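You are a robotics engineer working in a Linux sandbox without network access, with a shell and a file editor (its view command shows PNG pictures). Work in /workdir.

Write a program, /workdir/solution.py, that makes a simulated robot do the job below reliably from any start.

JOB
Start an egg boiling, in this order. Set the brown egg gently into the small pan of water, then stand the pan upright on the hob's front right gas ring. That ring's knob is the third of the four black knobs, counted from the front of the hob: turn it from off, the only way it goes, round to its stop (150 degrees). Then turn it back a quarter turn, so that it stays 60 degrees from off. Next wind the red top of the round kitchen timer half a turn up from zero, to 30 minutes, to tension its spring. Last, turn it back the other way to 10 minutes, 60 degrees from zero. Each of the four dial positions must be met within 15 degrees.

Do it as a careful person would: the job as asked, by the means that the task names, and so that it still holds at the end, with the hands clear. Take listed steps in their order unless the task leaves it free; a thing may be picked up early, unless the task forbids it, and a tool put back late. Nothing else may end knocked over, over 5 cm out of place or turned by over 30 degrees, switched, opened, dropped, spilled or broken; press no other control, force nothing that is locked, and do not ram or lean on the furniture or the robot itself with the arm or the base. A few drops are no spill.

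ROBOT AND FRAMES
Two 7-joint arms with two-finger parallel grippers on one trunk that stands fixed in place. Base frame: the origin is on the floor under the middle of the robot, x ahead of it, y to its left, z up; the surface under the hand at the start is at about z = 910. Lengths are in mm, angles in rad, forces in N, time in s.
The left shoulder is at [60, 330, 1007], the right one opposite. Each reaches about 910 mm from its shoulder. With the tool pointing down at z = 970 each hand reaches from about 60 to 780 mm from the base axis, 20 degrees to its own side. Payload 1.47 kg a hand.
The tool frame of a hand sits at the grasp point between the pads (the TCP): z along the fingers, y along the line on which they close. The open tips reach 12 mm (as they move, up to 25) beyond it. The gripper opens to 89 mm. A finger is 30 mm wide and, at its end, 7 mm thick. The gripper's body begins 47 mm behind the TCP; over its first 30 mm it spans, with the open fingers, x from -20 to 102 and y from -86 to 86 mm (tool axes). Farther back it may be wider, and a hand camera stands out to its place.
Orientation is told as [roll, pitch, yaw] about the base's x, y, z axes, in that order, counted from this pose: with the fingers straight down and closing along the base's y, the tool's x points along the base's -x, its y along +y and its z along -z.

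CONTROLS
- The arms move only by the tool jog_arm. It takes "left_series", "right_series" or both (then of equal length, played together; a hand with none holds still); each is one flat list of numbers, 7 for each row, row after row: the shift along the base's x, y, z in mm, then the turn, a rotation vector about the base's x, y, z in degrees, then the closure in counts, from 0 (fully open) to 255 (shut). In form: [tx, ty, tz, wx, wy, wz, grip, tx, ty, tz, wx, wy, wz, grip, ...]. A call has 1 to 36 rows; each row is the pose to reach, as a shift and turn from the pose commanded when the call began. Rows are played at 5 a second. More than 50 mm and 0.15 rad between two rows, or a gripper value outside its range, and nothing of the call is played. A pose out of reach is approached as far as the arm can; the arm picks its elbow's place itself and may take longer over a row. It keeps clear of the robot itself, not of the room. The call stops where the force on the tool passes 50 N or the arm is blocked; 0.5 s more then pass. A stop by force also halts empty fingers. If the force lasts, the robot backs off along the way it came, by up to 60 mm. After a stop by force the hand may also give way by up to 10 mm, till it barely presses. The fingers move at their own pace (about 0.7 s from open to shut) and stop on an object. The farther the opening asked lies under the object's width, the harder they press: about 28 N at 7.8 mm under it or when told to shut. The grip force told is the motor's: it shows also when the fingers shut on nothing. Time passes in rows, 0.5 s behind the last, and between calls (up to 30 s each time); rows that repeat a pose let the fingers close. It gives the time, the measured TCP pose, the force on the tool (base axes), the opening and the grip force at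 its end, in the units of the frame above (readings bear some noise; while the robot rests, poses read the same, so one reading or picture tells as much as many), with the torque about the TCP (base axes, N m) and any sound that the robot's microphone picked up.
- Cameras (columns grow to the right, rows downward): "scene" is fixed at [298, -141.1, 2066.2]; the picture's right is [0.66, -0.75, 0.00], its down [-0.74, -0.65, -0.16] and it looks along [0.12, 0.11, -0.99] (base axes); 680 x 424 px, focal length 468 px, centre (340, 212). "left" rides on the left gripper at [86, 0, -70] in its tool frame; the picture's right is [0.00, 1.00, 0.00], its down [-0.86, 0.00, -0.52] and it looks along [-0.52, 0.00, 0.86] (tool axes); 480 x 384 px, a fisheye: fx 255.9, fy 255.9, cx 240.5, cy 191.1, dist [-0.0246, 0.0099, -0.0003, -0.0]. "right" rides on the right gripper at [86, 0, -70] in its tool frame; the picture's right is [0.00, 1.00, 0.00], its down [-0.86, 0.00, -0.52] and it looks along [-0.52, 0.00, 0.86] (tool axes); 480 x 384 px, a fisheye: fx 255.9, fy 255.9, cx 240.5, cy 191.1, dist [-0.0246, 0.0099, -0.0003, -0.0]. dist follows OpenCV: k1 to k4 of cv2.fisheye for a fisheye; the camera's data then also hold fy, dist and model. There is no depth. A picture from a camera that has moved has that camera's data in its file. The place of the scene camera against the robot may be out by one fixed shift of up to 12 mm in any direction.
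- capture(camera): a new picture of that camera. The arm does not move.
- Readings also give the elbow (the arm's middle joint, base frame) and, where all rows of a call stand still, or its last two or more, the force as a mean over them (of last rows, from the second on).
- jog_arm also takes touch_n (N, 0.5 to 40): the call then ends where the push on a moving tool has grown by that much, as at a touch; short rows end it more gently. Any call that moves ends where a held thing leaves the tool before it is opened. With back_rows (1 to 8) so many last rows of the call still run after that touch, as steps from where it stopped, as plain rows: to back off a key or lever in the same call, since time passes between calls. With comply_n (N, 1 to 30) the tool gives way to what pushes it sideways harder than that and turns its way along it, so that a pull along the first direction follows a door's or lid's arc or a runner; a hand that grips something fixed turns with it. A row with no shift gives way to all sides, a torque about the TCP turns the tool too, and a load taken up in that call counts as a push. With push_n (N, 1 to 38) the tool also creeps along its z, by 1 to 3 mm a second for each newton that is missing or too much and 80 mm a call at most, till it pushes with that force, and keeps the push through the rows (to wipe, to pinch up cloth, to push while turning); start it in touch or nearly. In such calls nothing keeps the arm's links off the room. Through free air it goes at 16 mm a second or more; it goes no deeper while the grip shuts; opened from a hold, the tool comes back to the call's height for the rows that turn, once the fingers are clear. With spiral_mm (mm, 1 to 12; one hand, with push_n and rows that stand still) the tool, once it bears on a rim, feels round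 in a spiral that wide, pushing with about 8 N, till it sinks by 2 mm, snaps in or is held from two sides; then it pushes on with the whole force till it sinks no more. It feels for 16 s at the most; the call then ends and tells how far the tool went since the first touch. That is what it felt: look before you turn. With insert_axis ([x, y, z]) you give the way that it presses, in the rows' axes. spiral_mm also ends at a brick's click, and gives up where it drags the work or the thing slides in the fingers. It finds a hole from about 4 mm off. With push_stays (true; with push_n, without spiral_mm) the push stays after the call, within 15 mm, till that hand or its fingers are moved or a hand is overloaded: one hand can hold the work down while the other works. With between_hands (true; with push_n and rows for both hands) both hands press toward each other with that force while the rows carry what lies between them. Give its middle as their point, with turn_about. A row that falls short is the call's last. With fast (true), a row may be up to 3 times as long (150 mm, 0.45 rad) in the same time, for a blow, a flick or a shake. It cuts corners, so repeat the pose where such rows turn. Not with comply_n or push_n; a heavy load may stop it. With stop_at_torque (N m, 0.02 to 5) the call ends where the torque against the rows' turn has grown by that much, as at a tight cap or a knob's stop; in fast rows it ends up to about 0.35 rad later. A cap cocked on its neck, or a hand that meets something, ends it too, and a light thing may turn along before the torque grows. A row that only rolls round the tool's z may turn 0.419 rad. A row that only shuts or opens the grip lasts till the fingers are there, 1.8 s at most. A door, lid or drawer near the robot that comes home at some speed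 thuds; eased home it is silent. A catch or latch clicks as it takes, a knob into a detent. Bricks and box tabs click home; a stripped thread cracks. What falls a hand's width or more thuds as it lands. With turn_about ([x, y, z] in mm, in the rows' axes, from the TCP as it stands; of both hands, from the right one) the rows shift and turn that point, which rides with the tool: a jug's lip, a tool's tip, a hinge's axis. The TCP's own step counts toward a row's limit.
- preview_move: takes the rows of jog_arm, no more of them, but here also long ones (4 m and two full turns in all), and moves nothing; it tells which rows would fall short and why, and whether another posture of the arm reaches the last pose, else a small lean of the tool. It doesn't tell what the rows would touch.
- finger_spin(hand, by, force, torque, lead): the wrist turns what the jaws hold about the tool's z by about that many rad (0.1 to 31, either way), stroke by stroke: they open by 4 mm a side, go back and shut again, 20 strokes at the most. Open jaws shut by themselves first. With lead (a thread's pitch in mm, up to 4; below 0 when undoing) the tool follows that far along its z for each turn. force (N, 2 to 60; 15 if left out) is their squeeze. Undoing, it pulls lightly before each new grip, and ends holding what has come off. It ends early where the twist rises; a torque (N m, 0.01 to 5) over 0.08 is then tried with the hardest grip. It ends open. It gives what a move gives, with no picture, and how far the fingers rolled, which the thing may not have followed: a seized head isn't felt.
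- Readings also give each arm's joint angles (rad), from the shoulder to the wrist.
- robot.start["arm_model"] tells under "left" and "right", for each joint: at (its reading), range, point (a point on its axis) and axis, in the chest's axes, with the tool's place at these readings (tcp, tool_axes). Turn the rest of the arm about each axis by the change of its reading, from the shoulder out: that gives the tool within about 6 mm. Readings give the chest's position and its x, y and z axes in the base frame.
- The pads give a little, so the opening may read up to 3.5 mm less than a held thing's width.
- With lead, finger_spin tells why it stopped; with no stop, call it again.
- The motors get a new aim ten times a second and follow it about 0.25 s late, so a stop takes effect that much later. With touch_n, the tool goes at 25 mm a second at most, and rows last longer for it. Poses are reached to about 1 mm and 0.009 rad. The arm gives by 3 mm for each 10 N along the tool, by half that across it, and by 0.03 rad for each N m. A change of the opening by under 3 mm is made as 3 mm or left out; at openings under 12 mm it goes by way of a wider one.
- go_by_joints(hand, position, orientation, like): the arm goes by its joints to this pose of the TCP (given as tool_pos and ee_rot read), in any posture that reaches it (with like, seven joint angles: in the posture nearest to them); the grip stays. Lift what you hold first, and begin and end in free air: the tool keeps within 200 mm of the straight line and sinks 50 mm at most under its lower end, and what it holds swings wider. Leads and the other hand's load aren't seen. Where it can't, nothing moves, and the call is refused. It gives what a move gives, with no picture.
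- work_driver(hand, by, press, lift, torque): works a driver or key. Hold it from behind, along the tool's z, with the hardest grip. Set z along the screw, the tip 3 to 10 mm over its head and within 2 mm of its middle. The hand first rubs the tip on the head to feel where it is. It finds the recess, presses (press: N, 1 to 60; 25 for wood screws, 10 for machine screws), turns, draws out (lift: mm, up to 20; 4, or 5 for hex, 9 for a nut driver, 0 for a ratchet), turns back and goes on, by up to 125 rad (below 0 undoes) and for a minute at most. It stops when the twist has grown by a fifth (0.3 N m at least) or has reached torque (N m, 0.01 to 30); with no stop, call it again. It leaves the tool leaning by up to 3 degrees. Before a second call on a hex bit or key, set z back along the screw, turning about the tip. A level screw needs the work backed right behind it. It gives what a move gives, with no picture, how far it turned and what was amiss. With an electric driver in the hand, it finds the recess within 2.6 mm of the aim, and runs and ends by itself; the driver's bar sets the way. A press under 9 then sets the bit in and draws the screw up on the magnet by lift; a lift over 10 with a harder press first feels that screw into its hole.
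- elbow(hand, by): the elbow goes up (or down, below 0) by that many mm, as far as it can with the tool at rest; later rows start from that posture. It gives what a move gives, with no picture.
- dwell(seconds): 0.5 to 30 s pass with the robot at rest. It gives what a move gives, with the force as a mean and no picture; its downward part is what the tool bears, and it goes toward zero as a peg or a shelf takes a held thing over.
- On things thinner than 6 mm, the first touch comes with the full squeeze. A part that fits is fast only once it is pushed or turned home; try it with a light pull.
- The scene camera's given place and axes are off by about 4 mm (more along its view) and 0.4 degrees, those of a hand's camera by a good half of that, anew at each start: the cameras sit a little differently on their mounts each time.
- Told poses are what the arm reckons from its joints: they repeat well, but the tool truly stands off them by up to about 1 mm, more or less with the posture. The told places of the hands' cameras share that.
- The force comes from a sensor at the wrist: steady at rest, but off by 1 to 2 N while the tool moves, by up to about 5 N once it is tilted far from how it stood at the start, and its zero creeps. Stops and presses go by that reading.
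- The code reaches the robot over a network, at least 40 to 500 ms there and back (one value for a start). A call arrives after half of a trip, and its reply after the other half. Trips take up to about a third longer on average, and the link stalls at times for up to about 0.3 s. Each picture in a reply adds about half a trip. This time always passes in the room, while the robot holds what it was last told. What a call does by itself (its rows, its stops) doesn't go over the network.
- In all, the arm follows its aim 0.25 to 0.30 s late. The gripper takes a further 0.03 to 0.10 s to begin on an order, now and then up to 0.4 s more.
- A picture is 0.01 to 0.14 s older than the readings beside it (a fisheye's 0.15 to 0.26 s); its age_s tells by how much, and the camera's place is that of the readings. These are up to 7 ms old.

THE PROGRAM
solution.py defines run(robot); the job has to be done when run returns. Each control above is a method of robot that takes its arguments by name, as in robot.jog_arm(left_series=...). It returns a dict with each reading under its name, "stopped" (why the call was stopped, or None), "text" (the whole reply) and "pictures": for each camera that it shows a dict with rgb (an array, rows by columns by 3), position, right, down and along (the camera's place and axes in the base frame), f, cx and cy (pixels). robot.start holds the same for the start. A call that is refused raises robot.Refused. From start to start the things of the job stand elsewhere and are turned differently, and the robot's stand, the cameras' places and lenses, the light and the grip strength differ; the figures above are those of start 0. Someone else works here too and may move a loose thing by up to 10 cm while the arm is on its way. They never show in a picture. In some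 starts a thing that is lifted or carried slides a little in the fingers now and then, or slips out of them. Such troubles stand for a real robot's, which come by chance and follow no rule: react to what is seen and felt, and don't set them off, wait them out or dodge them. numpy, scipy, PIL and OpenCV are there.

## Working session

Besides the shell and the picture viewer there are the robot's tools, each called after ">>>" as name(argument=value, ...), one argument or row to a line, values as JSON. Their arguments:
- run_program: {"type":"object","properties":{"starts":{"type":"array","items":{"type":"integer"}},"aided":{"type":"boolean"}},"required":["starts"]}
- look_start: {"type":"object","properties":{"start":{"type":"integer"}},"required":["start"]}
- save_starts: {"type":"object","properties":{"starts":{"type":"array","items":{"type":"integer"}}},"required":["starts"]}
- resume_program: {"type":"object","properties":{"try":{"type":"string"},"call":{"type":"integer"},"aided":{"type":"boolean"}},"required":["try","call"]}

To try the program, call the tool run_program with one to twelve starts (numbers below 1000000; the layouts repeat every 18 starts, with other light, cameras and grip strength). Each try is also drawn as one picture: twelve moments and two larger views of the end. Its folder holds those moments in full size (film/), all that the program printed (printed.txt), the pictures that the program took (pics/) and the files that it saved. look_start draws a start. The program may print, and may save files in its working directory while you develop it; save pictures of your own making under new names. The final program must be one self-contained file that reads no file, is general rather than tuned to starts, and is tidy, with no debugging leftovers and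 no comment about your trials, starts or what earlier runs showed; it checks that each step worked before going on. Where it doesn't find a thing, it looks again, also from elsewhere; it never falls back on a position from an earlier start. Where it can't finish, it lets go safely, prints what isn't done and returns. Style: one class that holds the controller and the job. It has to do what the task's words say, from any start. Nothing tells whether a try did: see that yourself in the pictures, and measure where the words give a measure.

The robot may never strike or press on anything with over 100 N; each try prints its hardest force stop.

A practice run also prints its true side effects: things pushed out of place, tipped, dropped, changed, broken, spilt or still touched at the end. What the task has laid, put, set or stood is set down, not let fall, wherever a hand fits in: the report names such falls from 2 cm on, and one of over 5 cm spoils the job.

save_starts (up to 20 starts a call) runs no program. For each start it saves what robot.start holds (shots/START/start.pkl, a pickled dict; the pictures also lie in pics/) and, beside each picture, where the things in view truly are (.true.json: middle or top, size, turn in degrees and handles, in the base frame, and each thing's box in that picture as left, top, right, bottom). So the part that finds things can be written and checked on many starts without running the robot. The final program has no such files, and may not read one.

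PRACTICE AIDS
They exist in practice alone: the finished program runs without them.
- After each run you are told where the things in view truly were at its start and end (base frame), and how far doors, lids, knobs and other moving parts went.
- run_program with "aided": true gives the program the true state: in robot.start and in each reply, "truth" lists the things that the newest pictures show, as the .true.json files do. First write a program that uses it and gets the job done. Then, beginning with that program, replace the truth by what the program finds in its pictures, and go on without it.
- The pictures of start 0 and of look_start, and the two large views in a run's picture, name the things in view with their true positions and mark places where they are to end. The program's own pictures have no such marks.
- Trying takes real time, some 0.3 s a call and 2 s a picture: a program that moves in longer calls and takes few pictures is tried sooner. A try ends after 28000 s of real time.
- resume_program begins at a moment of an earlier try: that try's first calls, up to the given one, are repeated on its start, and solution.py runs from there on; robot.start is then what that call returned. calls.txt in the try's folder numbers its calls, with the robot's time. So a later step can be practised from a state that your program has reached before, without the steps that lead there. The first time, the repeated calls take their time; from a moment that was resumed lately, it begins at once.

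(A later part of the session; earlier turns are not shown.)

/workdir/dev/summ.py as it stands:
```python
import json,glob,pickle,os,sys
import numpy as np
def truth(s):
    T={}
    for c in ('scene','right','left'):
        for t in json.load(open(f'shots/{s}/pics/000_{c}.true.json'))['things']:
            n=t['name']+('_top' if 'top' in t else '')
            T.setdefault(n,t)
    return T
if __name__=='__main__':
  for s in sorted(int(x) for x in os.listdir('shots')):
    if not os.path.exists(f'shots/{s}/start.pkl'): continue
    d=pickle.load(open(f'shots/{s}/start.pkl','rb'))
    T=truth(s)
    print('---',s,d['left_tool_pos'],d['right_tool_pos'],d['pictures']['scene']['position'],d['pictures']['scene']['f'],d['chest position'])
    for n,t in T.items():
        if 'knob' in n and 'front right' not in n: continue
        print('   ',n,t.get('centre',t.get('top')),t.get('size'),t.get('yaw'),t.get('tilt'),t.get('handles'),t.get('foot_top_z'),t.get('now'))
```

View /workdir/dev/sc0.png

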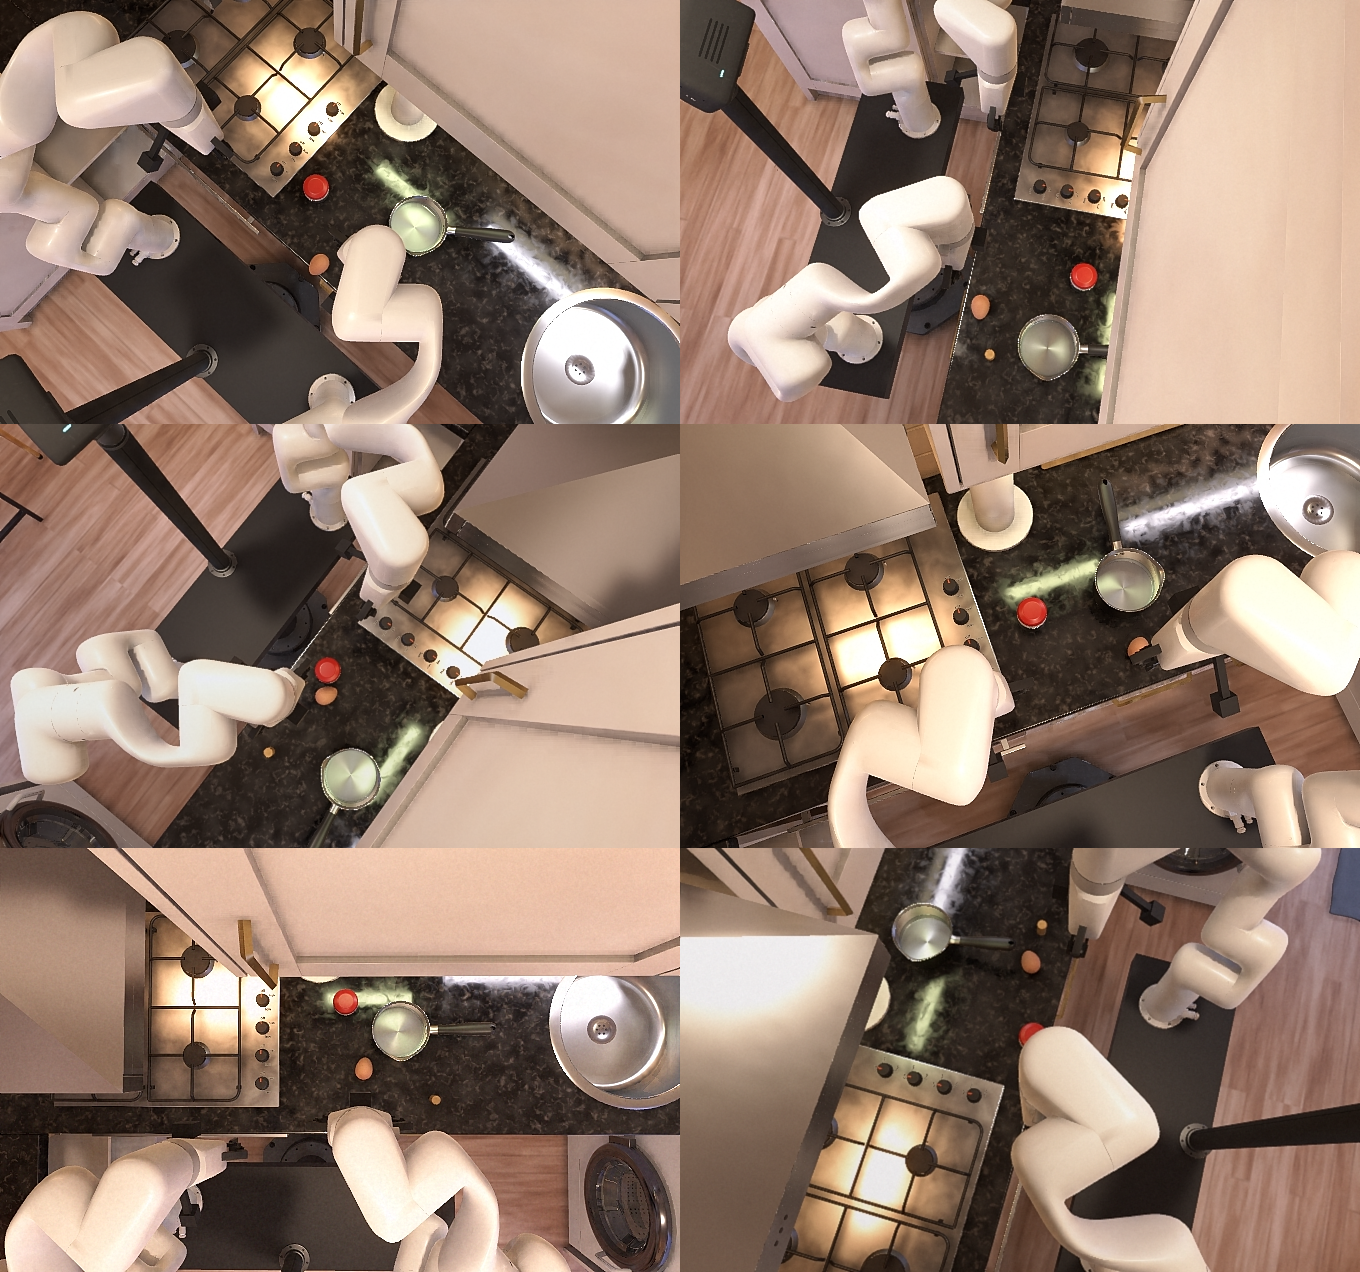

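View /workdir/dev/sc1.png

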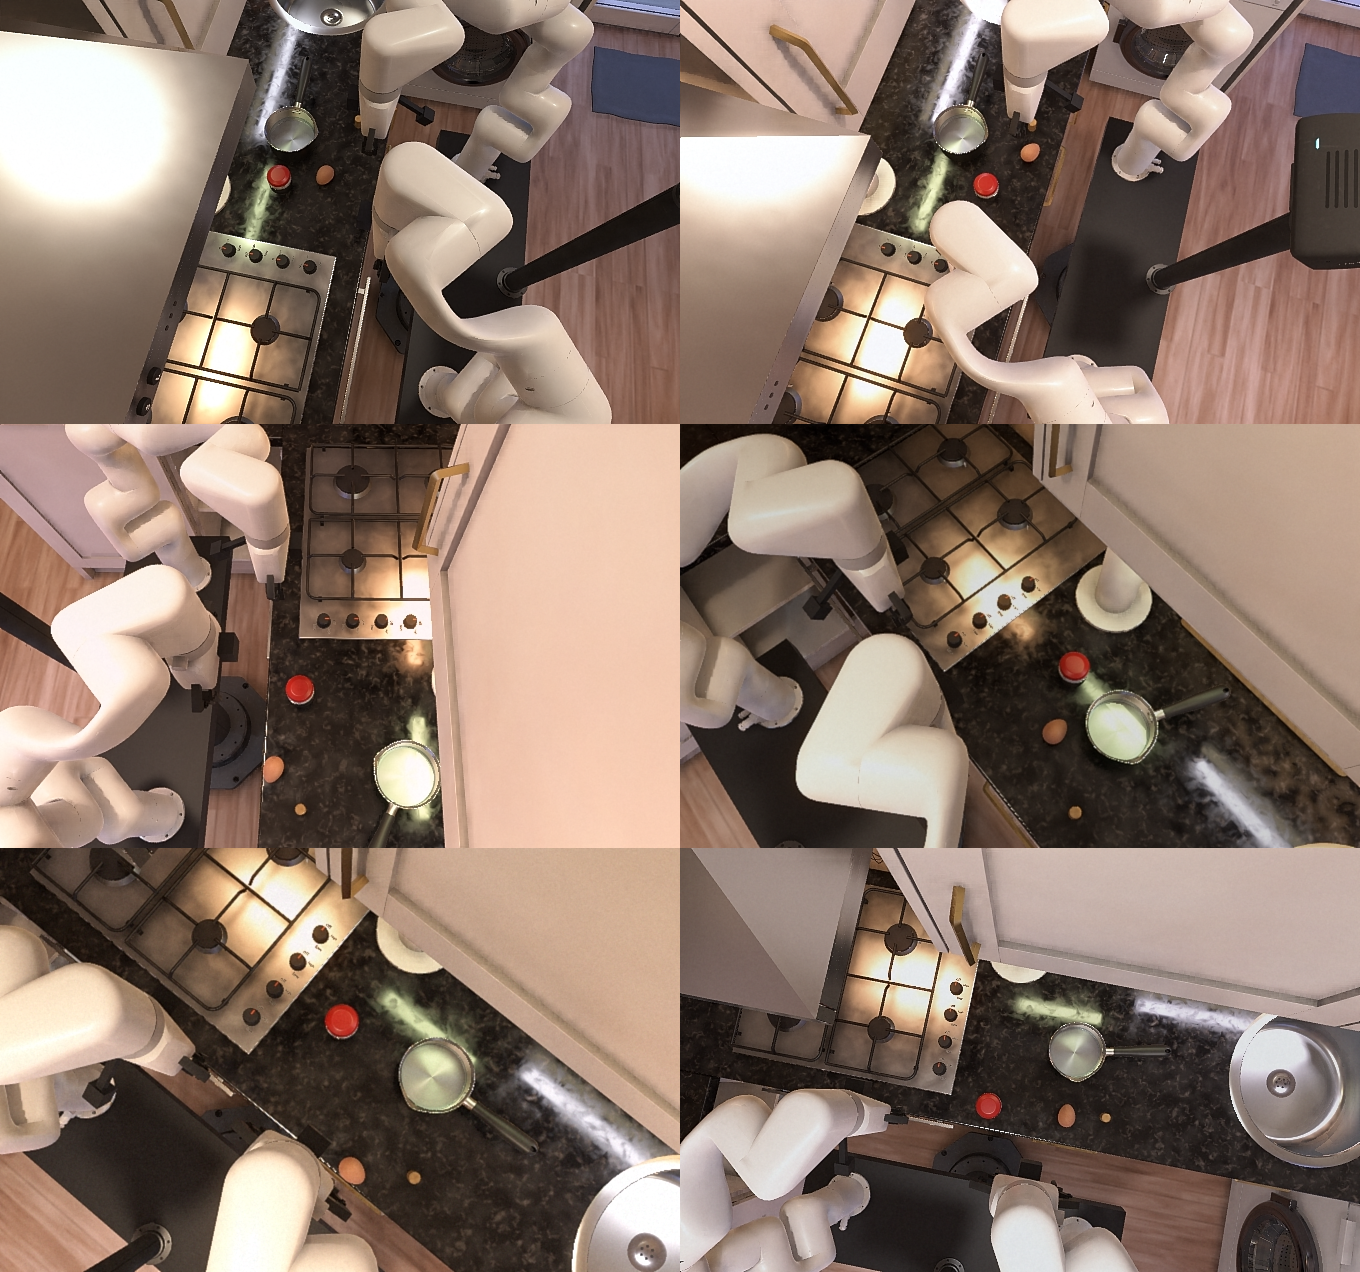

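View /workdir/dev/sc2.png

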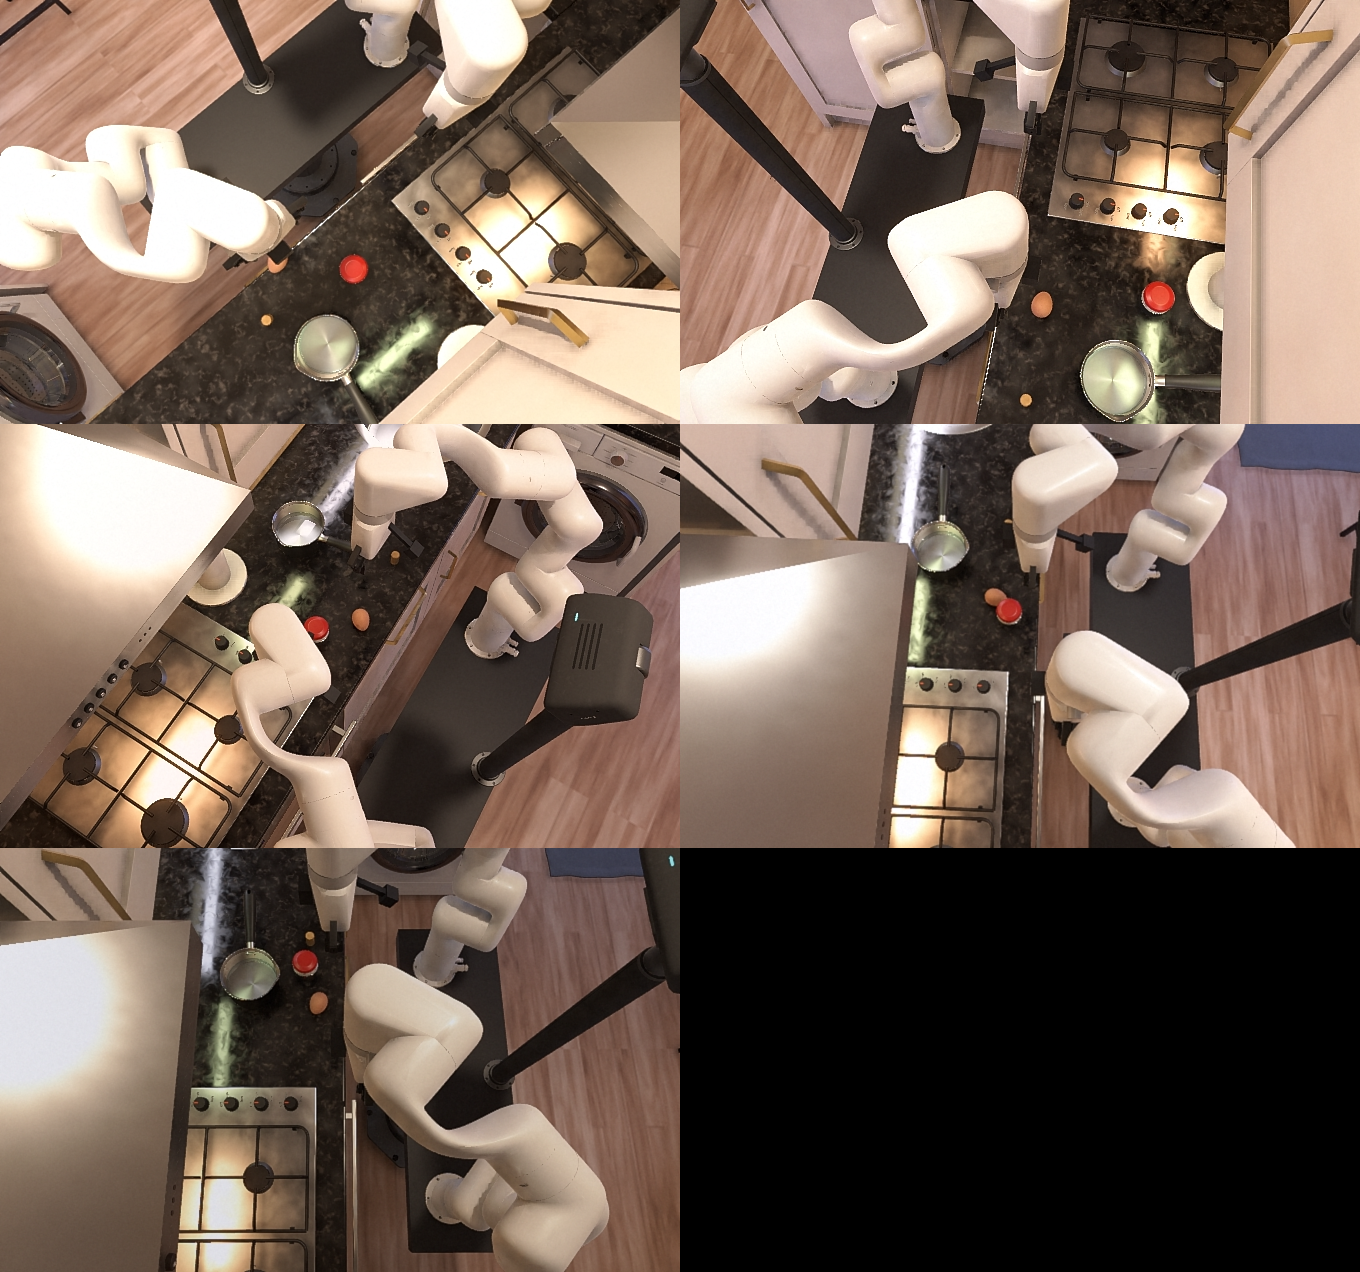

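```bash
cd /workdir; python3 -c "
from PIL import Image
import os
ss=[s for s in range(18) if s!=2]
for k in range(2):
    W=Image.new('RGB',(480*3,384*3))
    for i,s in enumerate(ss[k*9:k*9+9]):
        W.paste(Image.open(f'shots/{s}/pics/000_right.png'),((i%3)*480,(i//3)*384))
    W.save(f'dev/r{k}.png')
"
```

```text
(no output)
```

View /workdir/dev/r0.png

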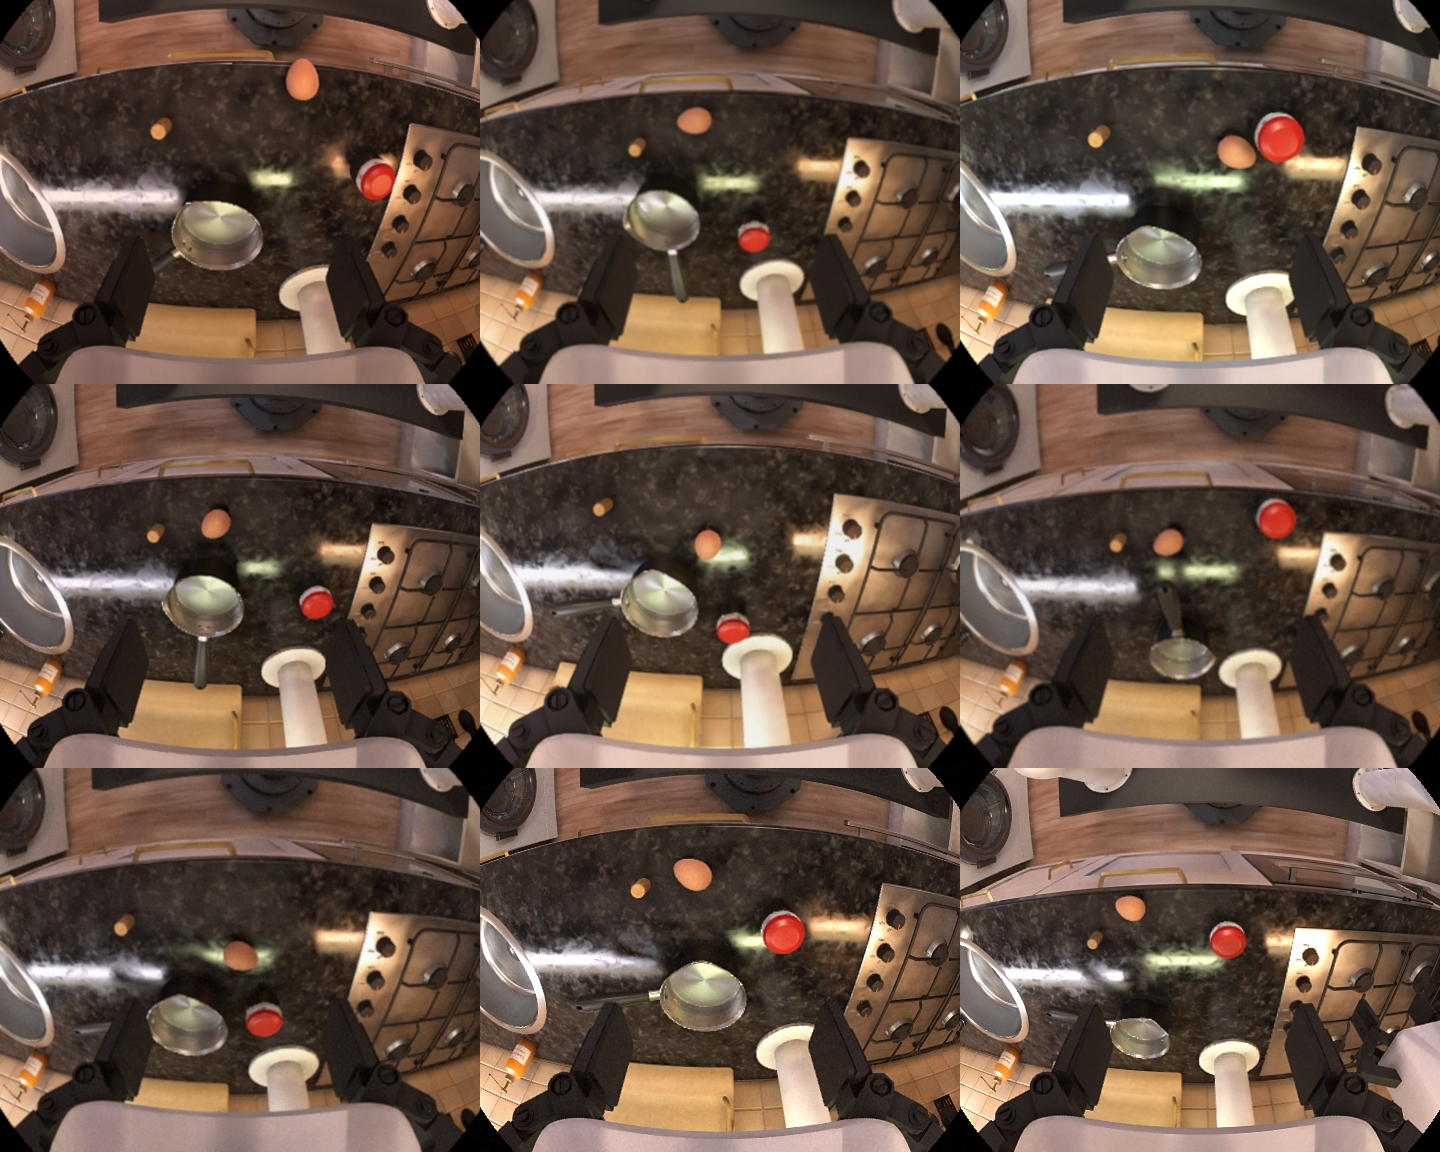

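```bash
cd /workdir; cat > dev/geo.py <<'E'
import pickle,json,numpy as np,cv2
from PIL import Image
def load(s): return pickle.load(open(f'/workdir/shots/{s}/start.pkl','rb'))
def loadpic(path):
    p=json.load(open(path+'.json'))
    p={k:(np.array(v) if isinstance(v,list) else v) for k,v in p.items()}
    p['rgb']=np.array(Image.open(path+'.png').convert('RGB'))
    return p
def rays(p,uv):
    uv=np.asarray(uv,float)
    x=(uv[...,0]-p['cx'])/p['f']; y=(uv[...,1]-p['cy'])/p.get('fy',p['f'])
    if p.get('model')=='fisheye':
        td=np.hypot(x,y)+1e-12; t=td.copy(); k=p['dist']
        for _ in range(8):
            t=td/(1+k[0]*t**2+k[1]*t**4+k[2]*t**6+k[3]*t**8)
        s=np.sin(t)/td; x,y,z=x*s,y*s,np.cos(t)
    else: z=np.ones_like(x)
    d=x[...,None]*p['right']+y[...,None]*p['down']+z[...,None]*p['along']
    return d/np.linalg.norm(d,axis=-1,keepdims=True)
def project(p,P):
    d=np.asarray(P,float)-p['position']
    x,y,z=d@p['right'],d@p['down'],d@p['along']
    if p.get('model')=='fisheye':
        r=np.hypot(x,y)+1e-12; t=np.arctan2(r,z); k=p['dist']
        s=t*(1+k[0]*t**2+k[1]*t**4+k[2]*t**6+k[3]*t**8)/r
    else: s=1/z
    return np.stack([p['cx']+p['f']*x*s,p['cy']+p.get('fy',p['f'])*y*s],-1)
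def onplane(p,uv,z):
    d=rays(p,uv); return p['position']+d*((z-p['position'][2])/d[...,2])[...,None]
def tri(lines):
    A=np.zeros((3,3));b=np.zeros(3)
    for o,d in lines:
        M=np.eye(3)-np.outer(d,d);A+=M;b+=M@o
    P=np.linalg.solve(A,b)
    return P,[round(float(np.linalg.norm(np.cross(P-o,d))),1) for o,d in lines]
def topview(p,z,x0,x1,y0,y1,res=1.0):
    # picture up = +x, left = +y
    X,Y=np.meshgrid(np.arange(x1,x0,-res),np.arange(y1,y0,-res),indexing='ij')
    uv=project(p,np.stack([X,Y,np.full_like(X,z)],-1)).astype(np.float32)
    return cv2.remap(p['rgb'],uv[...,0],uv[...,1],cv2.INTER_CUBIC)
E
python3 - <<'E'
import sys; sys.path.insert(0,'dev')
from geo import *
from summ import truth
def L(s,uv):
    p=load(s)['pictures']['scene']; ring=np.array(truth(s)['front right gas ring_top']['top']); ring[2]=0
    return p['position']-ring, rays(p,uv)
# hood front right corner (top of the lip)
print('hood corner',tri([L(7,(251,60)),L(8,(869-680,135)),L(15,(251,489-424)),L(6,(878-680,936-848)),L(17,(190,920-848))]))
print('hood corner low',tri([L(4,(935-680,524-424)),L(13,(535,122)),L(12,(818-680,1019-848))]))
# cupboard lower edge: planes
for s,uvs in [(5,[(400,127),(600,127)]),(0,[(450,138),(600,257)]),(1,[(1125-680,230),(1100-680,415)]),(9,[(437,230),(446,400)]),(11,[(450,957-848),(600,1060-848)]),(14,[(1228-680,200),(1222-680,400)]),(12,[(1100-680,983-848),(1250-680,1007-848)])]:
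    for uv in uvs:
        o,d=L(s,uv); print(s,np.round(o), [round(float((o+d*(z-o[2])/d[2])[0])) for z in (1300,1350,1400,1450,1500)])
E
```

```text
hood corner (array([ -66.89585685, -183.27904396, 1671.39227106]), [6.8, 11.1, 1.8, 9.9, 3.5])
hood corner low (array([ -63.98455751, -188.26351693, 1640.25637483]), [1.7, 0.9, 0.8])
5 [ -38. -390. 2025.] [126, 115, 103, 92, 81]
5 [ -38. -390. 2025.] [124, 113, 102, 91, 80]
0 [-182. -471. 2066.] [133, 112, 92, 71, 51]
0 [-182. -471. 2066.] [138, 117, 97, 76, 55]
1 [ -24. -716. 2304.] [107, 100, 94, 87, 81]
1 [ -24. -716. 2304.] [106, 99, 93, 86, 80]
9 [ -27. -628. 2032.] [123, 113, 103, 92, 82]
9 [ -27. -628. 2032.] [120, 109, 99, 89, 79]
11 [ -96. -423. 2036.] [152, 135, 119, 102, 85]
11 [ -96. -423. 2036.] [169, 151, 133, 115, 97]
14 [ -98. -635. 1971.] [144, 126, 108, 90, 72]
14 [ -98. -635. 1971.] [143, 125, 107, 89, 71]
12 [ -97. -386. 2050.] [114, 100, 86, 72, 58]
12 [ -97. -386. 2050.] [121, 107, 92, 78, 63]
```

```bash
cd /workdir; cat > dev/base.py <<'E'
import numpy as np, cv2, time
from scipy.spatial.transform import Rotation as Rot
R0=np.diag([-1.,1.,-1.])
def down(yaw=0.,pitch=0.,roll=0.):
    return Rot.from_euler('xyz',[roll,pitch,yaw],degrees=True).as_matrix()@R0
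class B:
    def __init__(s,robot):
        s.r=robot; s.last=robot.start; s.grip={'left':0,'right':0}
        s.T={}; s.upd(robot.start)
        s.cmd={h:s.pose(h) for h in ('left','right')}
    def upd(s,r):
        if 'right_tool_pos' in r: s.last=r
        for t in r.get('truth',[]) or []:
            s.T[t['name']+('_top' if 'top' in t else '')]=t
        return r
    def pose(s,h):
        return np.array(s.last[h+'_tool_pos'],float), Rot.from_euler('xyz',s.last[h+'_ee_rot']).as_matrix()@R0
    def rows(s,h,p,R,grip,step,turn,n=None,about=None):
        p0,Rc=s.cmd[h]
        d=np.array(p,float)-p0; w=Rot.from_matrix(R@Rc.T).as_rotvec()
        n=n or max(1,int(np.ceil(max(np.linalg.norm(d)/step,np.linalg.norm(w)/turn))))
        return [[*(d*k/n),*np.degrees(w*k/n),grip] for k in range(1,n+1)]
    def show(s,h,tag=''):
        r=s.last
        print(tag,h,'t',r['clock'],'pos',r[h+'_tool_pos'],'rot',np.round(np.degrees(r[h+'_ee_rot']),1),'F',r[h+'_wrist_force'],'M',r[h+'_torque'],'w',r[h+'_gripper_width'],'gf',r[h+'_gripper_force'],'q',np.round(r[h+'_joint angles'],2),'el',r[h+'_elbow'],'stop',r['stopped'])
    def move(s,h,p=None,R=None,grip=None,step=40,turn=0.13,hold=0,tag='',**kw):
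        p=s.cmd[h][0] if p is None else np.array(p,float)
        R=s.cmd[h][1] if R is None else R
        if grip is not None: s.grip[h]=grip
        rows=s.rows(h,p,R,s.grip[h],step,turn)
        if len(rows)+hold>36:
            p0,Rc=s.cmd[h]; f=30/len(rows)
            r=s.move(h,p0+(p-p0)*f,Rot.from_rotvec(Rot.from_matrix(R@Rc.T).as_rotvec()*f).as_matrix()@Rc,None,step,turn,tag=tag,**kw)
            if r['stopped']: return r
            return s.move(h,p,R,None,step,turn,hold,tag,**kw)
        rows+= [rows[-1]]*hold
        r=s.upd(s.r.jog_arm(**{h+'_series':[float(v) for row in rows for v in row]},**kw))
        s.cmd[h]=s.pose(h) if (r['stopped'] or 'push_n' in kw or 'comply_n' in kw) else (p,R)
        s.show(h,tag)
        extra=[l for l in r['text'].split('\n') if not l.startswith(('left_','right_','clock','chest'))]
        if extra: print('   TEXT',[e[:400] for e in extra])
        return r
    def cap(s,c):
        r=s.upd(s.r.capture(camera=c)); return r['pictures'][c]
def counts(w): return float(np.clip(255*(1-w/88.9),0,255))
E
cat > dev/e1.py <<'E'
def run(robot):
    b=B(robot)
    egg=np.array(b.T['egg']['centre']); pan=np.array(b.T['milk pan_top']['top']); tm=np.array(b.T['dial']['centre']); kn=np.array(b.T['front right hob knob']['centre'])
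    r=b.move('right',[350,-200,1200],down(0,-50)); print(r['text'], r.keys(), r['pictures'].keys())
    b.cap('right')
    b.move('right',[300,-250,1250],down(0,-80)); b.cap('right')
    b.move('right',[350,-200,1150],down(0,0))
    b.move('right',[pan[0],pan[1],1070],down(0)); b.cap('right')
    b.move('right',[pan[0],pan[1],1020],down(0)); b.cap('right')
    b.move('right',[pan[0],pan[1],1070],down(0))
    b.move('right',[egg[0],egg[1],1050],down(0)); b.cap('right')
    for g in (50,100,150,200,255,0):
        b.move('right',grip=g,hold=2)
    b.move('right',[tm[0],tm[1],1020],down(0)); b.cap('right')
    b.move('right',[tm[0]-100,tm[1],1020],down(0,-30)); b.cap('right')
    b.move('right',[350,-250,1150],down(0,0))
    b.move('left',[kn[0],kn[1],1100],down(0)); b.cap('left')
    b.move('left',[kn[0],kn[1],990],down(0)); b.cap('left')
    b.move('left',[480,330,1050],down(0)); b.cap('left')
E
cat dev/base.py dev/e1.py > solution.py
```

```text
(no output)
```

>>> run_program(
  starts=[0],
  aided=true,
)

```text
start 0: the program ran to its end; ended at 41 s after 29 calls; force stops 0; side effects: none; picture: runs/002_start0/film.png
truly, at the start (base frame, mm): egg middle [301.0, -77.0, 929.0], turned -93.0 degrees; milk pan top [527.0, -193.0, 915.0], turned -58.0 degrees; milk pan middle [564.0, -258.0, 959.0], turned -58.0 degrees; front right gas ring top [480.0, 330.0, 953.0], turned -90.0 degrees; front right hob knob middle [550.0, 162.0, 929.0], turned to 0.0 degrees (shut 0.0, open 150.0); dial middle [436.0, 51.0, 958.0], turned to 0.0 degrees (shut 0.0, open 355.0); cork middle [370.0, -270.0, 928.0], turned -90.0 degrees; kitchen timer middle [436.0, 51.0, 927.0], turned -70.0 degrees; front left hob knob middle [410.0, 162.0, 929.0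], turned to 0.0 degrees (shut 0.0, open 150.0); back left hob knob middle [480.0, 162.0, 929.0], turned to 0.0 degrees (shut 0.0, open 150.0); right pan support middle [600.0, 330.0, 935.0], turned -90.0 degrees; back right hob knob middle [620.0, 162.0, 929.0], turned to 0.0 degrees (shut 0.0, open 150.0)
truly, at the end (base frame, mm): egg middle [301.0, -77.0, 929.0], turned -93.0 degrees; milk pan top [527.0, -193.0, 915.0], turned -58.0 degrees; milk pan middle [564.0, -258.0, 959.0], turned -58.0 degrees; front right gas ring top [480.0, 330.0, 953.0], turned -90.0 degrees; front right hob knob middle [550.0, 162.0, 929.0], turned to 0.0 degrees (shut 0.0, open 150.0); dial middle [436.0, 51.0, 958.0], turned to 0.0 degrees (shut 0.0, open 355.0); right pan support middle [600.0, 330.0, 935.0], turned -90.0 degrees; back left hob knob middle [480.0, 162.0, 929.0], turned to 0.0 degrees (shut 0.0, open 150.0); front left hob knob middle [410.0, 162.0, 929.0], turned to 0.0 degrees (shut 0.0, open 150.0); cork middle [370.0, -270.0, 928.0], turned -90.0 degrees; back right hob knob middle [620.0, 162.0, 929.0], turned to 0.0 degrees (shut 0.0, open 150.0); left pan support middle [600.0, 575.0, 935.0], turned -90.0 degrees; kitchen timer middle [436.0, 51.0, 927.0], turned -70.0 degrees; black whisk middle [822.0, 328.0, 1307.0], turned -90.0 degrees; kitchen roll middle [750.0, 17.0, 1042.0], turned -90.0 degrees; silicone oven mitt middle [851.0, 233.0, 1279.0], turned -90.0 degrees
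truly, parts that move: front right hob knob turns from 0 (shut) to 150 (open) degrees: 0 at the start, 0 to 0 on the way, 0 at the end; dial turns from 0 (shut) to 355 (open) degrees: 0 at the start, 0 to 0 on the way, 0 at the end; front left hob knob turns from 0 (shut) to 150 (open) degrees: 0 at the start, 0 to 0 on the way, 0 at the end; back left hob knob turns from 0 (shut) to 150 (open) degrees: 0 at the start, 0 to 0 on the way, 0 at the end; back right hob knob turns from 0 (shut) to 150 (open) degrees: 0 at the start, 0 to 0 on the way, 0 at the end; oven temperature dial turns from 0 (shut) to 250 (open) degrees: 0 at the start, 0 to 0 on the way, 0 at the end
t joints allow a turn about the tool's z of: [6.283, -1.92]"]
 right t 21.9 pos [301.1, -77.3, 1049.6] rot [0.1 0.1 0.1] F [-0.1, -0.5, -0.2] M [0.07, 0.0, 0.0] w 18.7 gf 0.0 q [ 1.26 -0.48 -0.36  2.22 -0.17  1.37 -2.17] el [50.0, -423.0, 1289.9] stop None
   TEXT ["right joints allow a turn about the tool's z of: [6.283, -1.92]"]
 right t 23.4 pos [301.1, -77.3, 1049.6] rot [0.1 0.1 0.1] F [0.0, -0.3, -0.3] M [0.05, 0.01, 0.0] w 0.0 gf 22.5 q [ 1.26 -0.48 -0.36  2.22 -0.17  1.37 -2.17] el [50.0, -423.0, 1289.9] stop None
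   TEXT ["right joints allow a turn about the tool's z of: [6.283, -1.92]"]
 right t 25.4 pos [301.1, -77.3, 1049.6] rot [0.1 0.1 0.1] F [0.0, -0.5, -0.1] M [0.07, 0.01, 0.0] w 88.9 gf 0.1 q [ 1.26 -0.48 -0.36  2.22 -0.17  1.37 -2.17] el [50.0, -423.0, 1289.9] stop None
   TEXT ["right joints allow a turn about the tool's z of: [6.283, -1.92]"]
 right t 27.9 pos [436.1, 51.1, 1021.4] rot [0.1 0.1 0. ] F [-0.3, 0.1, 0.2] M [-0.01, -0.04, 0.0] w 88.9 gf 0.0 q [ 1.22  0.22 -0.48  1.64  0.11  1.31 -2.42] el [120.0, -237.0, 1283.1] stop None
   TEXT ["right joints allow a turn about the tool's z of: [5.934, -0.524]"]
 right t 30.7 pos [336.2, 51.3, 1020.3] rot [  0.1 -29.9   0. ] F [-0.2, -0.2, 0.2] M [0.04, -0.02, 0.02] w 88.9 gf 0.1 q [ 1.48 -0.2  -0.32  2.2  -0.65  1.01 -1.66] el [75.9, -342.1, 1303.9] stop None
   TEXT ["right joints allow a turn about the tool's z of: [4.712, -1.396]"]
 right t 33.5 pos [349.5, -250.4, 1149.3] rot [0.4 0.1 0.2] F [0.0, 0.1, 0.1] M [-0.01, 0.01, 0.0] w 88.9 gf 0.0 q [ 1.34 -0.77 -0.6   1.99 -0.41  1.8  -2.36] el [49.1, -506.0, 1247.0] stop None
   TEXT ["right joints allow a turn about the tool's z of: [6.283, -1.745]"]
 left t 36.4 pos [549.9, 162.2, 1100.6] rot [0. 0. 0.] F [0.1, -0.1, 0.0] M [0.01, 0.01, -0.01] w 88.9 gf 0.1 q [ 1.1   0.22 -0.9   1.47  0.18  1.53 -2.93] el [140.1, 262.0, 1285.1] stop None
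   TEXT ["left joints allow a turn about the tool's z of: [0.175, -6.283]"]
 left t 38.2 pos [549.7, 162.4, 990.5] rot [0.  0.1 0. ] F [0.0, -0.4, 0.1] M [0.05, -0.01, 0.0] w 88.9 gf 0.1 q [ 1.15  0.22 -0.9   1.79  0.19  1.22 -2.95] el [137.0, 257.9, 1285.0] stop None
   TEXT ["left joints allow a turn about the tool's z of: [0.175, -6.283]"]
 left t 41.0 pos [480.1, 329.3, 1049.5] rot [0. 0. 0.] F [0.1, -0.2, 0.1] M [0.02, 0.0, 0.0] w 88.9 gf 0.1 q [ 1.09 -0.36 -0.92  2.01 -0.29  1.37 -2.88] el [62.0, 416.0, 1291.9] stop None
   TEXT ["left joints allow a turn about the tool's z of: [0.873, -6.109]"]
```

```bash
cd /workdir; ls runs/002_start0 runs/002_start0/pics | head -80; head -c 3500 runs/002_start0/printed.txt; grep -v TEXT runs/002_start0/printed.txt | grep ' right t' | cut -c1-140 | sed -n 6,14p
```

```text
runs/002_start0:
calls.txt
film
film.png
pics
printed.txt
solution.py

runs/002_start0/pics:
000_left.json
000_left.png
000_right.json
000_right.png
000_scene.json
000_scene.png
002_right.json
002_right.png
004_right.json
004_right.png
008_right.json
008_right.png
010_right.json
010_right.png
014_right.json
014_right.png
024_right.json
024_right.png
027_right.json
027_right.png
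031_left.json
031_left.png
033_left.json
033_left.png
035_left.json
035_left.png
 right t 2.0 pos [350.1, -199.7, 1200.1] rot [ -0.2 -50.    0.5] F [-0.4, 0.0, 0.1] M [0.01, -0.02, 0.01] w 88.9 gf 0.1 q [ 0.99 -1.06 -0.08  2.46 -0.79  1.22 -2.14] el [-63.0, -524.0, 1197.1] stop None
   TEXT ["right joints allow a turn about the tool's z of: [6.283, -1.047]"]
clock: 2.0
left_tool_pos: [334.6, 204.1, 1269.6]
left_ee_rot: [0.0, 0.0, 0.0]
left_wrist_force: [-0.1, -0.1, 0.1]
left_torque: [0.01, -0.01, 0.0]
left_gripper_width: 88.9
left_gripper_force: 0.0
left_joint angles: [1.278, -0.435, -0.503, 1.47, -0.229, 2.047, -2.433]
left_elbow: [61.0, 414.9, 1292.2]
right_tool_pos: [350.1, -199.7, 1200.1]
right_ee_rot: [-0.003, -0.873, 0.009]
right_wrist_force: [-0.4, 0.0, 0.1]
right_torque: [0.01, -0.02, 0.01]
right_gripper_width: 88.9
right_gripper_force: 0.1
right_joint angles: [0.988, -1.056, -0.082, 2.464, -0.787, 1.216, -2.138]
right_elbow: [-63.0, -524.0, 1197.1]
right joints allow a turn about the tool's z of: [6.283, -1.047]
chest position: [0.1, -0.1, 1007.1]
chest axes: [[1.0, 0.0, 0.0], [0.0, 1.0, 0.0], [0.0, 0.0, 1.0]] dict_keys(['stopped', 'text', 'clock', 'left_tool_pos', 'left_ee_rot', 'left_wrist_force', 'left_torque', 'left_gripper_width', 'left_gripper_force', 'left_joint angles', 'left_elbow', 'right_tool_pos', 'right_ee_rot', 'right_wrist_force', 'right_torque', 'right_gripper_width', 'right_gripper_force', 'right_joint angles', 'right_elbow', "right joints allow a turn about the tool's z of", 'chest position', 'chest axes', 'truth', 'pictures']) dict_keys([])
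 right t 4.0 pos [299.9, -250.3, 1249.8] rot [ -0.4 -80.2   0.7] F [-0.5, -0.7, 0.3] M [0.01, 0.02, 0.1] w 88.9 gf 0.0 q [ 0.95 -1.54  0.06  2.77 -1.1   1.09 -2.07] el [-112.0, -565.0, 1067.0] stop None
   TEXT ["right joints allow a turn about the tool's z of: [6.283, -1.047]"]
 right t 7.3 pos [349.6, -200.4, 1151.1] rot [ 0.1 -0.3  0. ] F [0.0, -0.4, 0.1] M [0.04, 0.01, 0.0] w 88.9 gf 0.0 q [ 1.11 -0.58 -0.44  1.97 -0.24  1.7  -2.44] el [25.9, -448.1, 1278.1] stop None
   TEXT ["right joints allow a turn about the tool's z of: [6.283, -1.745]"]
 right t 9.8 pos [526.1, -192.5, 1070.5] rot [-0.2  0.   0.1] F [0.1, -0.1, -0.3] M [0.02, 0.02, 0.0] w 88.9 gf 0.0 q [ 1.09  0.03 -0.82  1.72  0.02  1.4  -2.88] el [115.0, -307.1, 1299.0] stop None
   TEXT ["right joints allow a turn about the tool's z of: [5.934, -0.175]"]
 right t 11.2 pos [526.8, -193.1, 1020.9] rot [-0.2  0.   0. ] F [-0.1, -0.1, -0.2] M [0.01, -0.01, 0.01] w 88.9 gf 0.1 q [ 1.08  0.04 -0.8   1.85  0.03  1.26 -2.88] el [116.0, -304.8, 1298.0] stop None
   TEXT ["right joints allow a turn about the tool's z of: [5.934, -0.175]"]
 right t 13.3 pos [527.9, -193.4, 1070.0] rot [-0.2  0.   0. ] F [0.1, -0.1, -0.1] M [0.01, 0.01, 0.0] w 88.9 gf 0.0 q [ 1.06  0.04 -0.79  1.71  0.03  1.4  -2.88] el [116.1, -305.9, 1298.0] stop None
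   TEXT ["right joints allow a turn about the tool's z of: [5.934, -0.175]"]
 right t 15.6 pos [300.7, -77.1, 1049.5] rot [0.1 0.  0.1] F [-0.1, -0.2, -0.3] M [0.04, -0.01, 0.01] w 88.9 gf 0.1 q [ 1.26 -0.48 -0.36  2.23 -0.17  1.37 -2.17] el [50.0, -423.0, 1289.9] stop None
   TEXT ["right joints allow a turn about the tool's z of: [6.283, -1.92]"]
 right t 17.4 pos [301.1, -77.3, 1049.6] rot [0.1 0.1 0.1] F [0.0, -0.4, -0.2] M [0.06, 0.0, 0.0] w 72.0 gf 0.0 q [ 1.26 -0.48 -0.36  2.22 -0.17  1.37 -2.17] el [50.0, -423.0, 1289.9] stop None
   TEXT ["right joints allow a turn about the tool's z of: [6.283, -1.92]"]
 right t 18.9 pos [301.1, -77.3, 1049.6] rot [0.1 0.1 0 right t 13.3 pos [527.9, -193.4, 1070.0] rot [-0.2  0.   0. ] F [0.1, -0.1, -0.1] M [0.01, 0.01, 0.0] w 88.9 gf 0.0 q [ 1.06  0.04 -0.79  1
 right t 15.6 pos [300.7, -77.1, 1049.5] rot [0.1 0.  0.1] F [-0.1, -0.2, -0.3] M [0.04, -0.01, 0.01] w 88.9 gf 0.1 q [ 1.26 -0.48 -0.36  2.
 right t 17.4 pos [301.1, -77.3, 1049.6] rot [0.1 0.1 0.1] F [0.0, -0.4, -0.2] M [0.06, 0.0, 0.0] w 72.0 gf 0.0 q [ 1.26 -0.48 -0.36  2.22 -
 right t 18.9 pos [301.1, -77.3, 1049.6] rot [0.1 0.1 0.1] F [0.0, -0.4, -0.2] M [0.06, 0.0, 0.0] w 54.1 gf 0.1 q [ 1.26 -0.48 -0.36  2.22 -
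 right t 20.4 pos [301.1, -77.3, 1049.6] rot [0.1 0.1 0.1] F [-0.1, -0.4, -0.1] M [0.06, 0.0, 0.0] w 36.9 gf 0.0 q [ 1.26 -0.48 -0.36  2.22 
 right t 21.9 pos [301.1, -77.3, 1049.6] rot [0.1 0.1 0.1] F [-0.1, -0.5, -0.2] M [0.07, 0.0, 0.0] w 18.7 gf 0.0 q [ 1.26 -0.48 -0.36  2.22 
 right t 23.4 pos [301.1, -77.3, 1049.6] rot [0.1 0.1 0.1] F [0.0, -0.3, -0.3] M [0.05, 0.01, 0.0] w 0.0 gf 22.5 q [ 1.26 -0.48 -0.36  2.22 
 right t 25.4 pos [301.1, -77.3, 1049.6] rot [0.1 0.1 0.1] F [0.0, -0.5, -0.1] M [0.07, 0.01, 0.0] w 88.9 gf 0.1 q [ 1.26 -0.48 -0.36  2.22 
 right t 27.9 pos [436.1, 51.1, 1021.4] rot [0.1 0.1 0. ] F [-0.3, 0.1, 0.2] M [-0.01, -0.04, 0.0] w 88.9 gf 0.0 q [ 1.22  0.22 -0.48  1.64 
```

View /workdir/runs/002_start0/film.png

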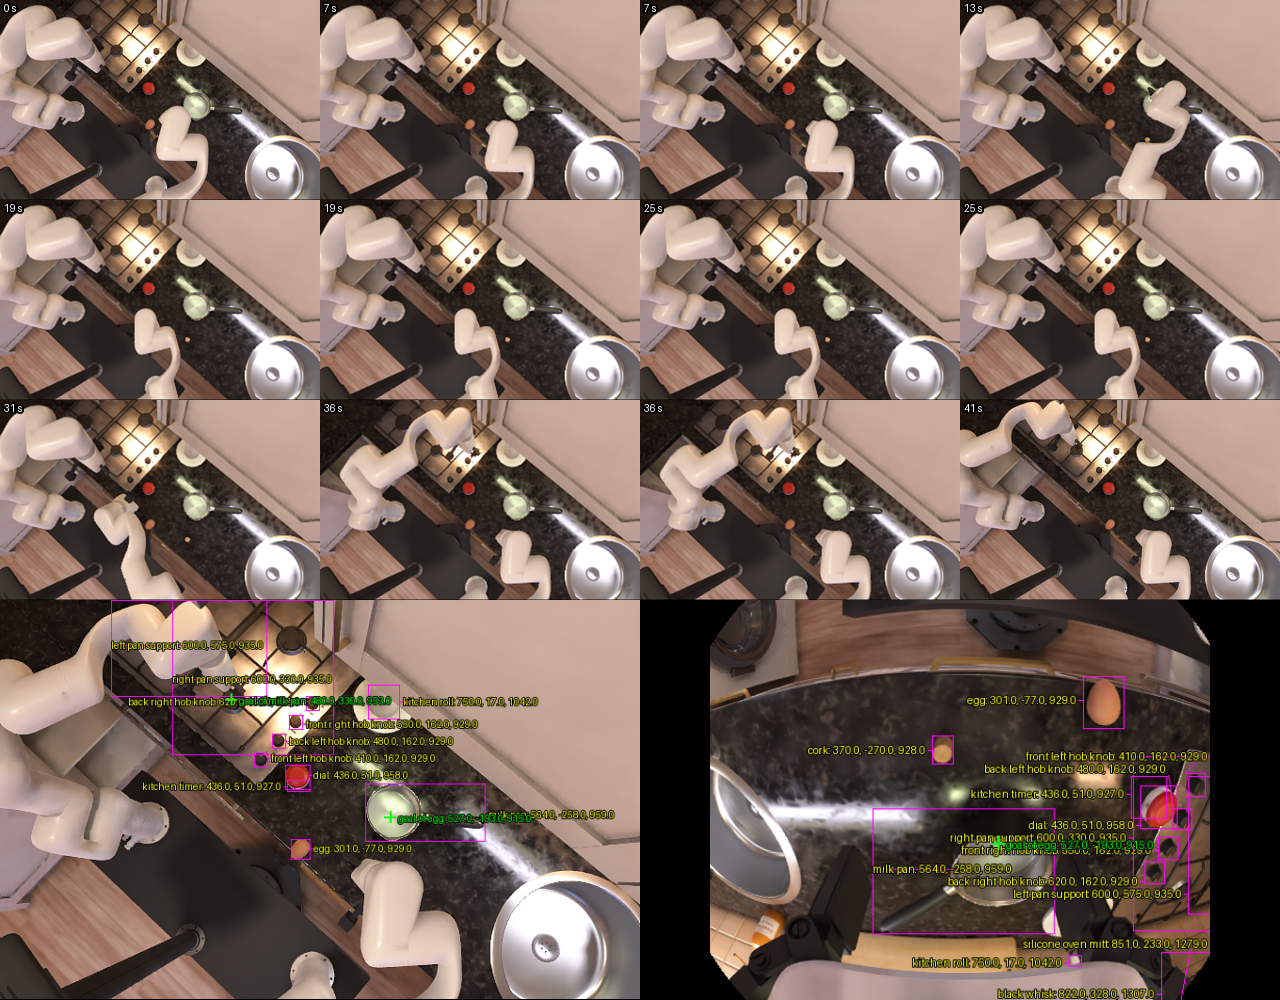

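```bash
cd /workdir; cat > dev/mont.py <<'E'
import sys
from PIL import Image, ImageDraw
def mont(files,out,cols=3,scale=1.0):
    ims=[Image.open(f).convert('RGB') if isinstance(f,str) else Image.fromarray(f) for f in files]
    ims=[i.resize((int(i.width*scale),int(i.height*scale)),Image.LANCZOS) for i in ims]
    w=max(i.width for i in ims);h=max(i.height for i in ims)
    W=Image.new('RGB',(w*cols,h*((len(ims)+cols-1)//cols)))
    for k,i in enumerate(ims):
        if isinstance(files[k],str): ImageDraw.Draw(i).text((4,4),files[k].split('/')[-1],fill=(255,255,0))
        W.paste(i,((k%cols)*w,(k//cols)*h))
    W.save(out)
if __name__=='__main__':
    mont(sys.argv[4:],sys.argv[1],int(sys.argv[2]),float(sys.argv[3]))
E
P=runs/002_start0/pics; python3 dev/mont.py dev/m.png 3 1 $P/004_right.png $P/008_right.png $P/010_right.png $P/014_right.png $P/024_right.png $P/027_right.png $P/031_left.png $P/033_left.png $P/035_left.png
```

```text
(no output)
```

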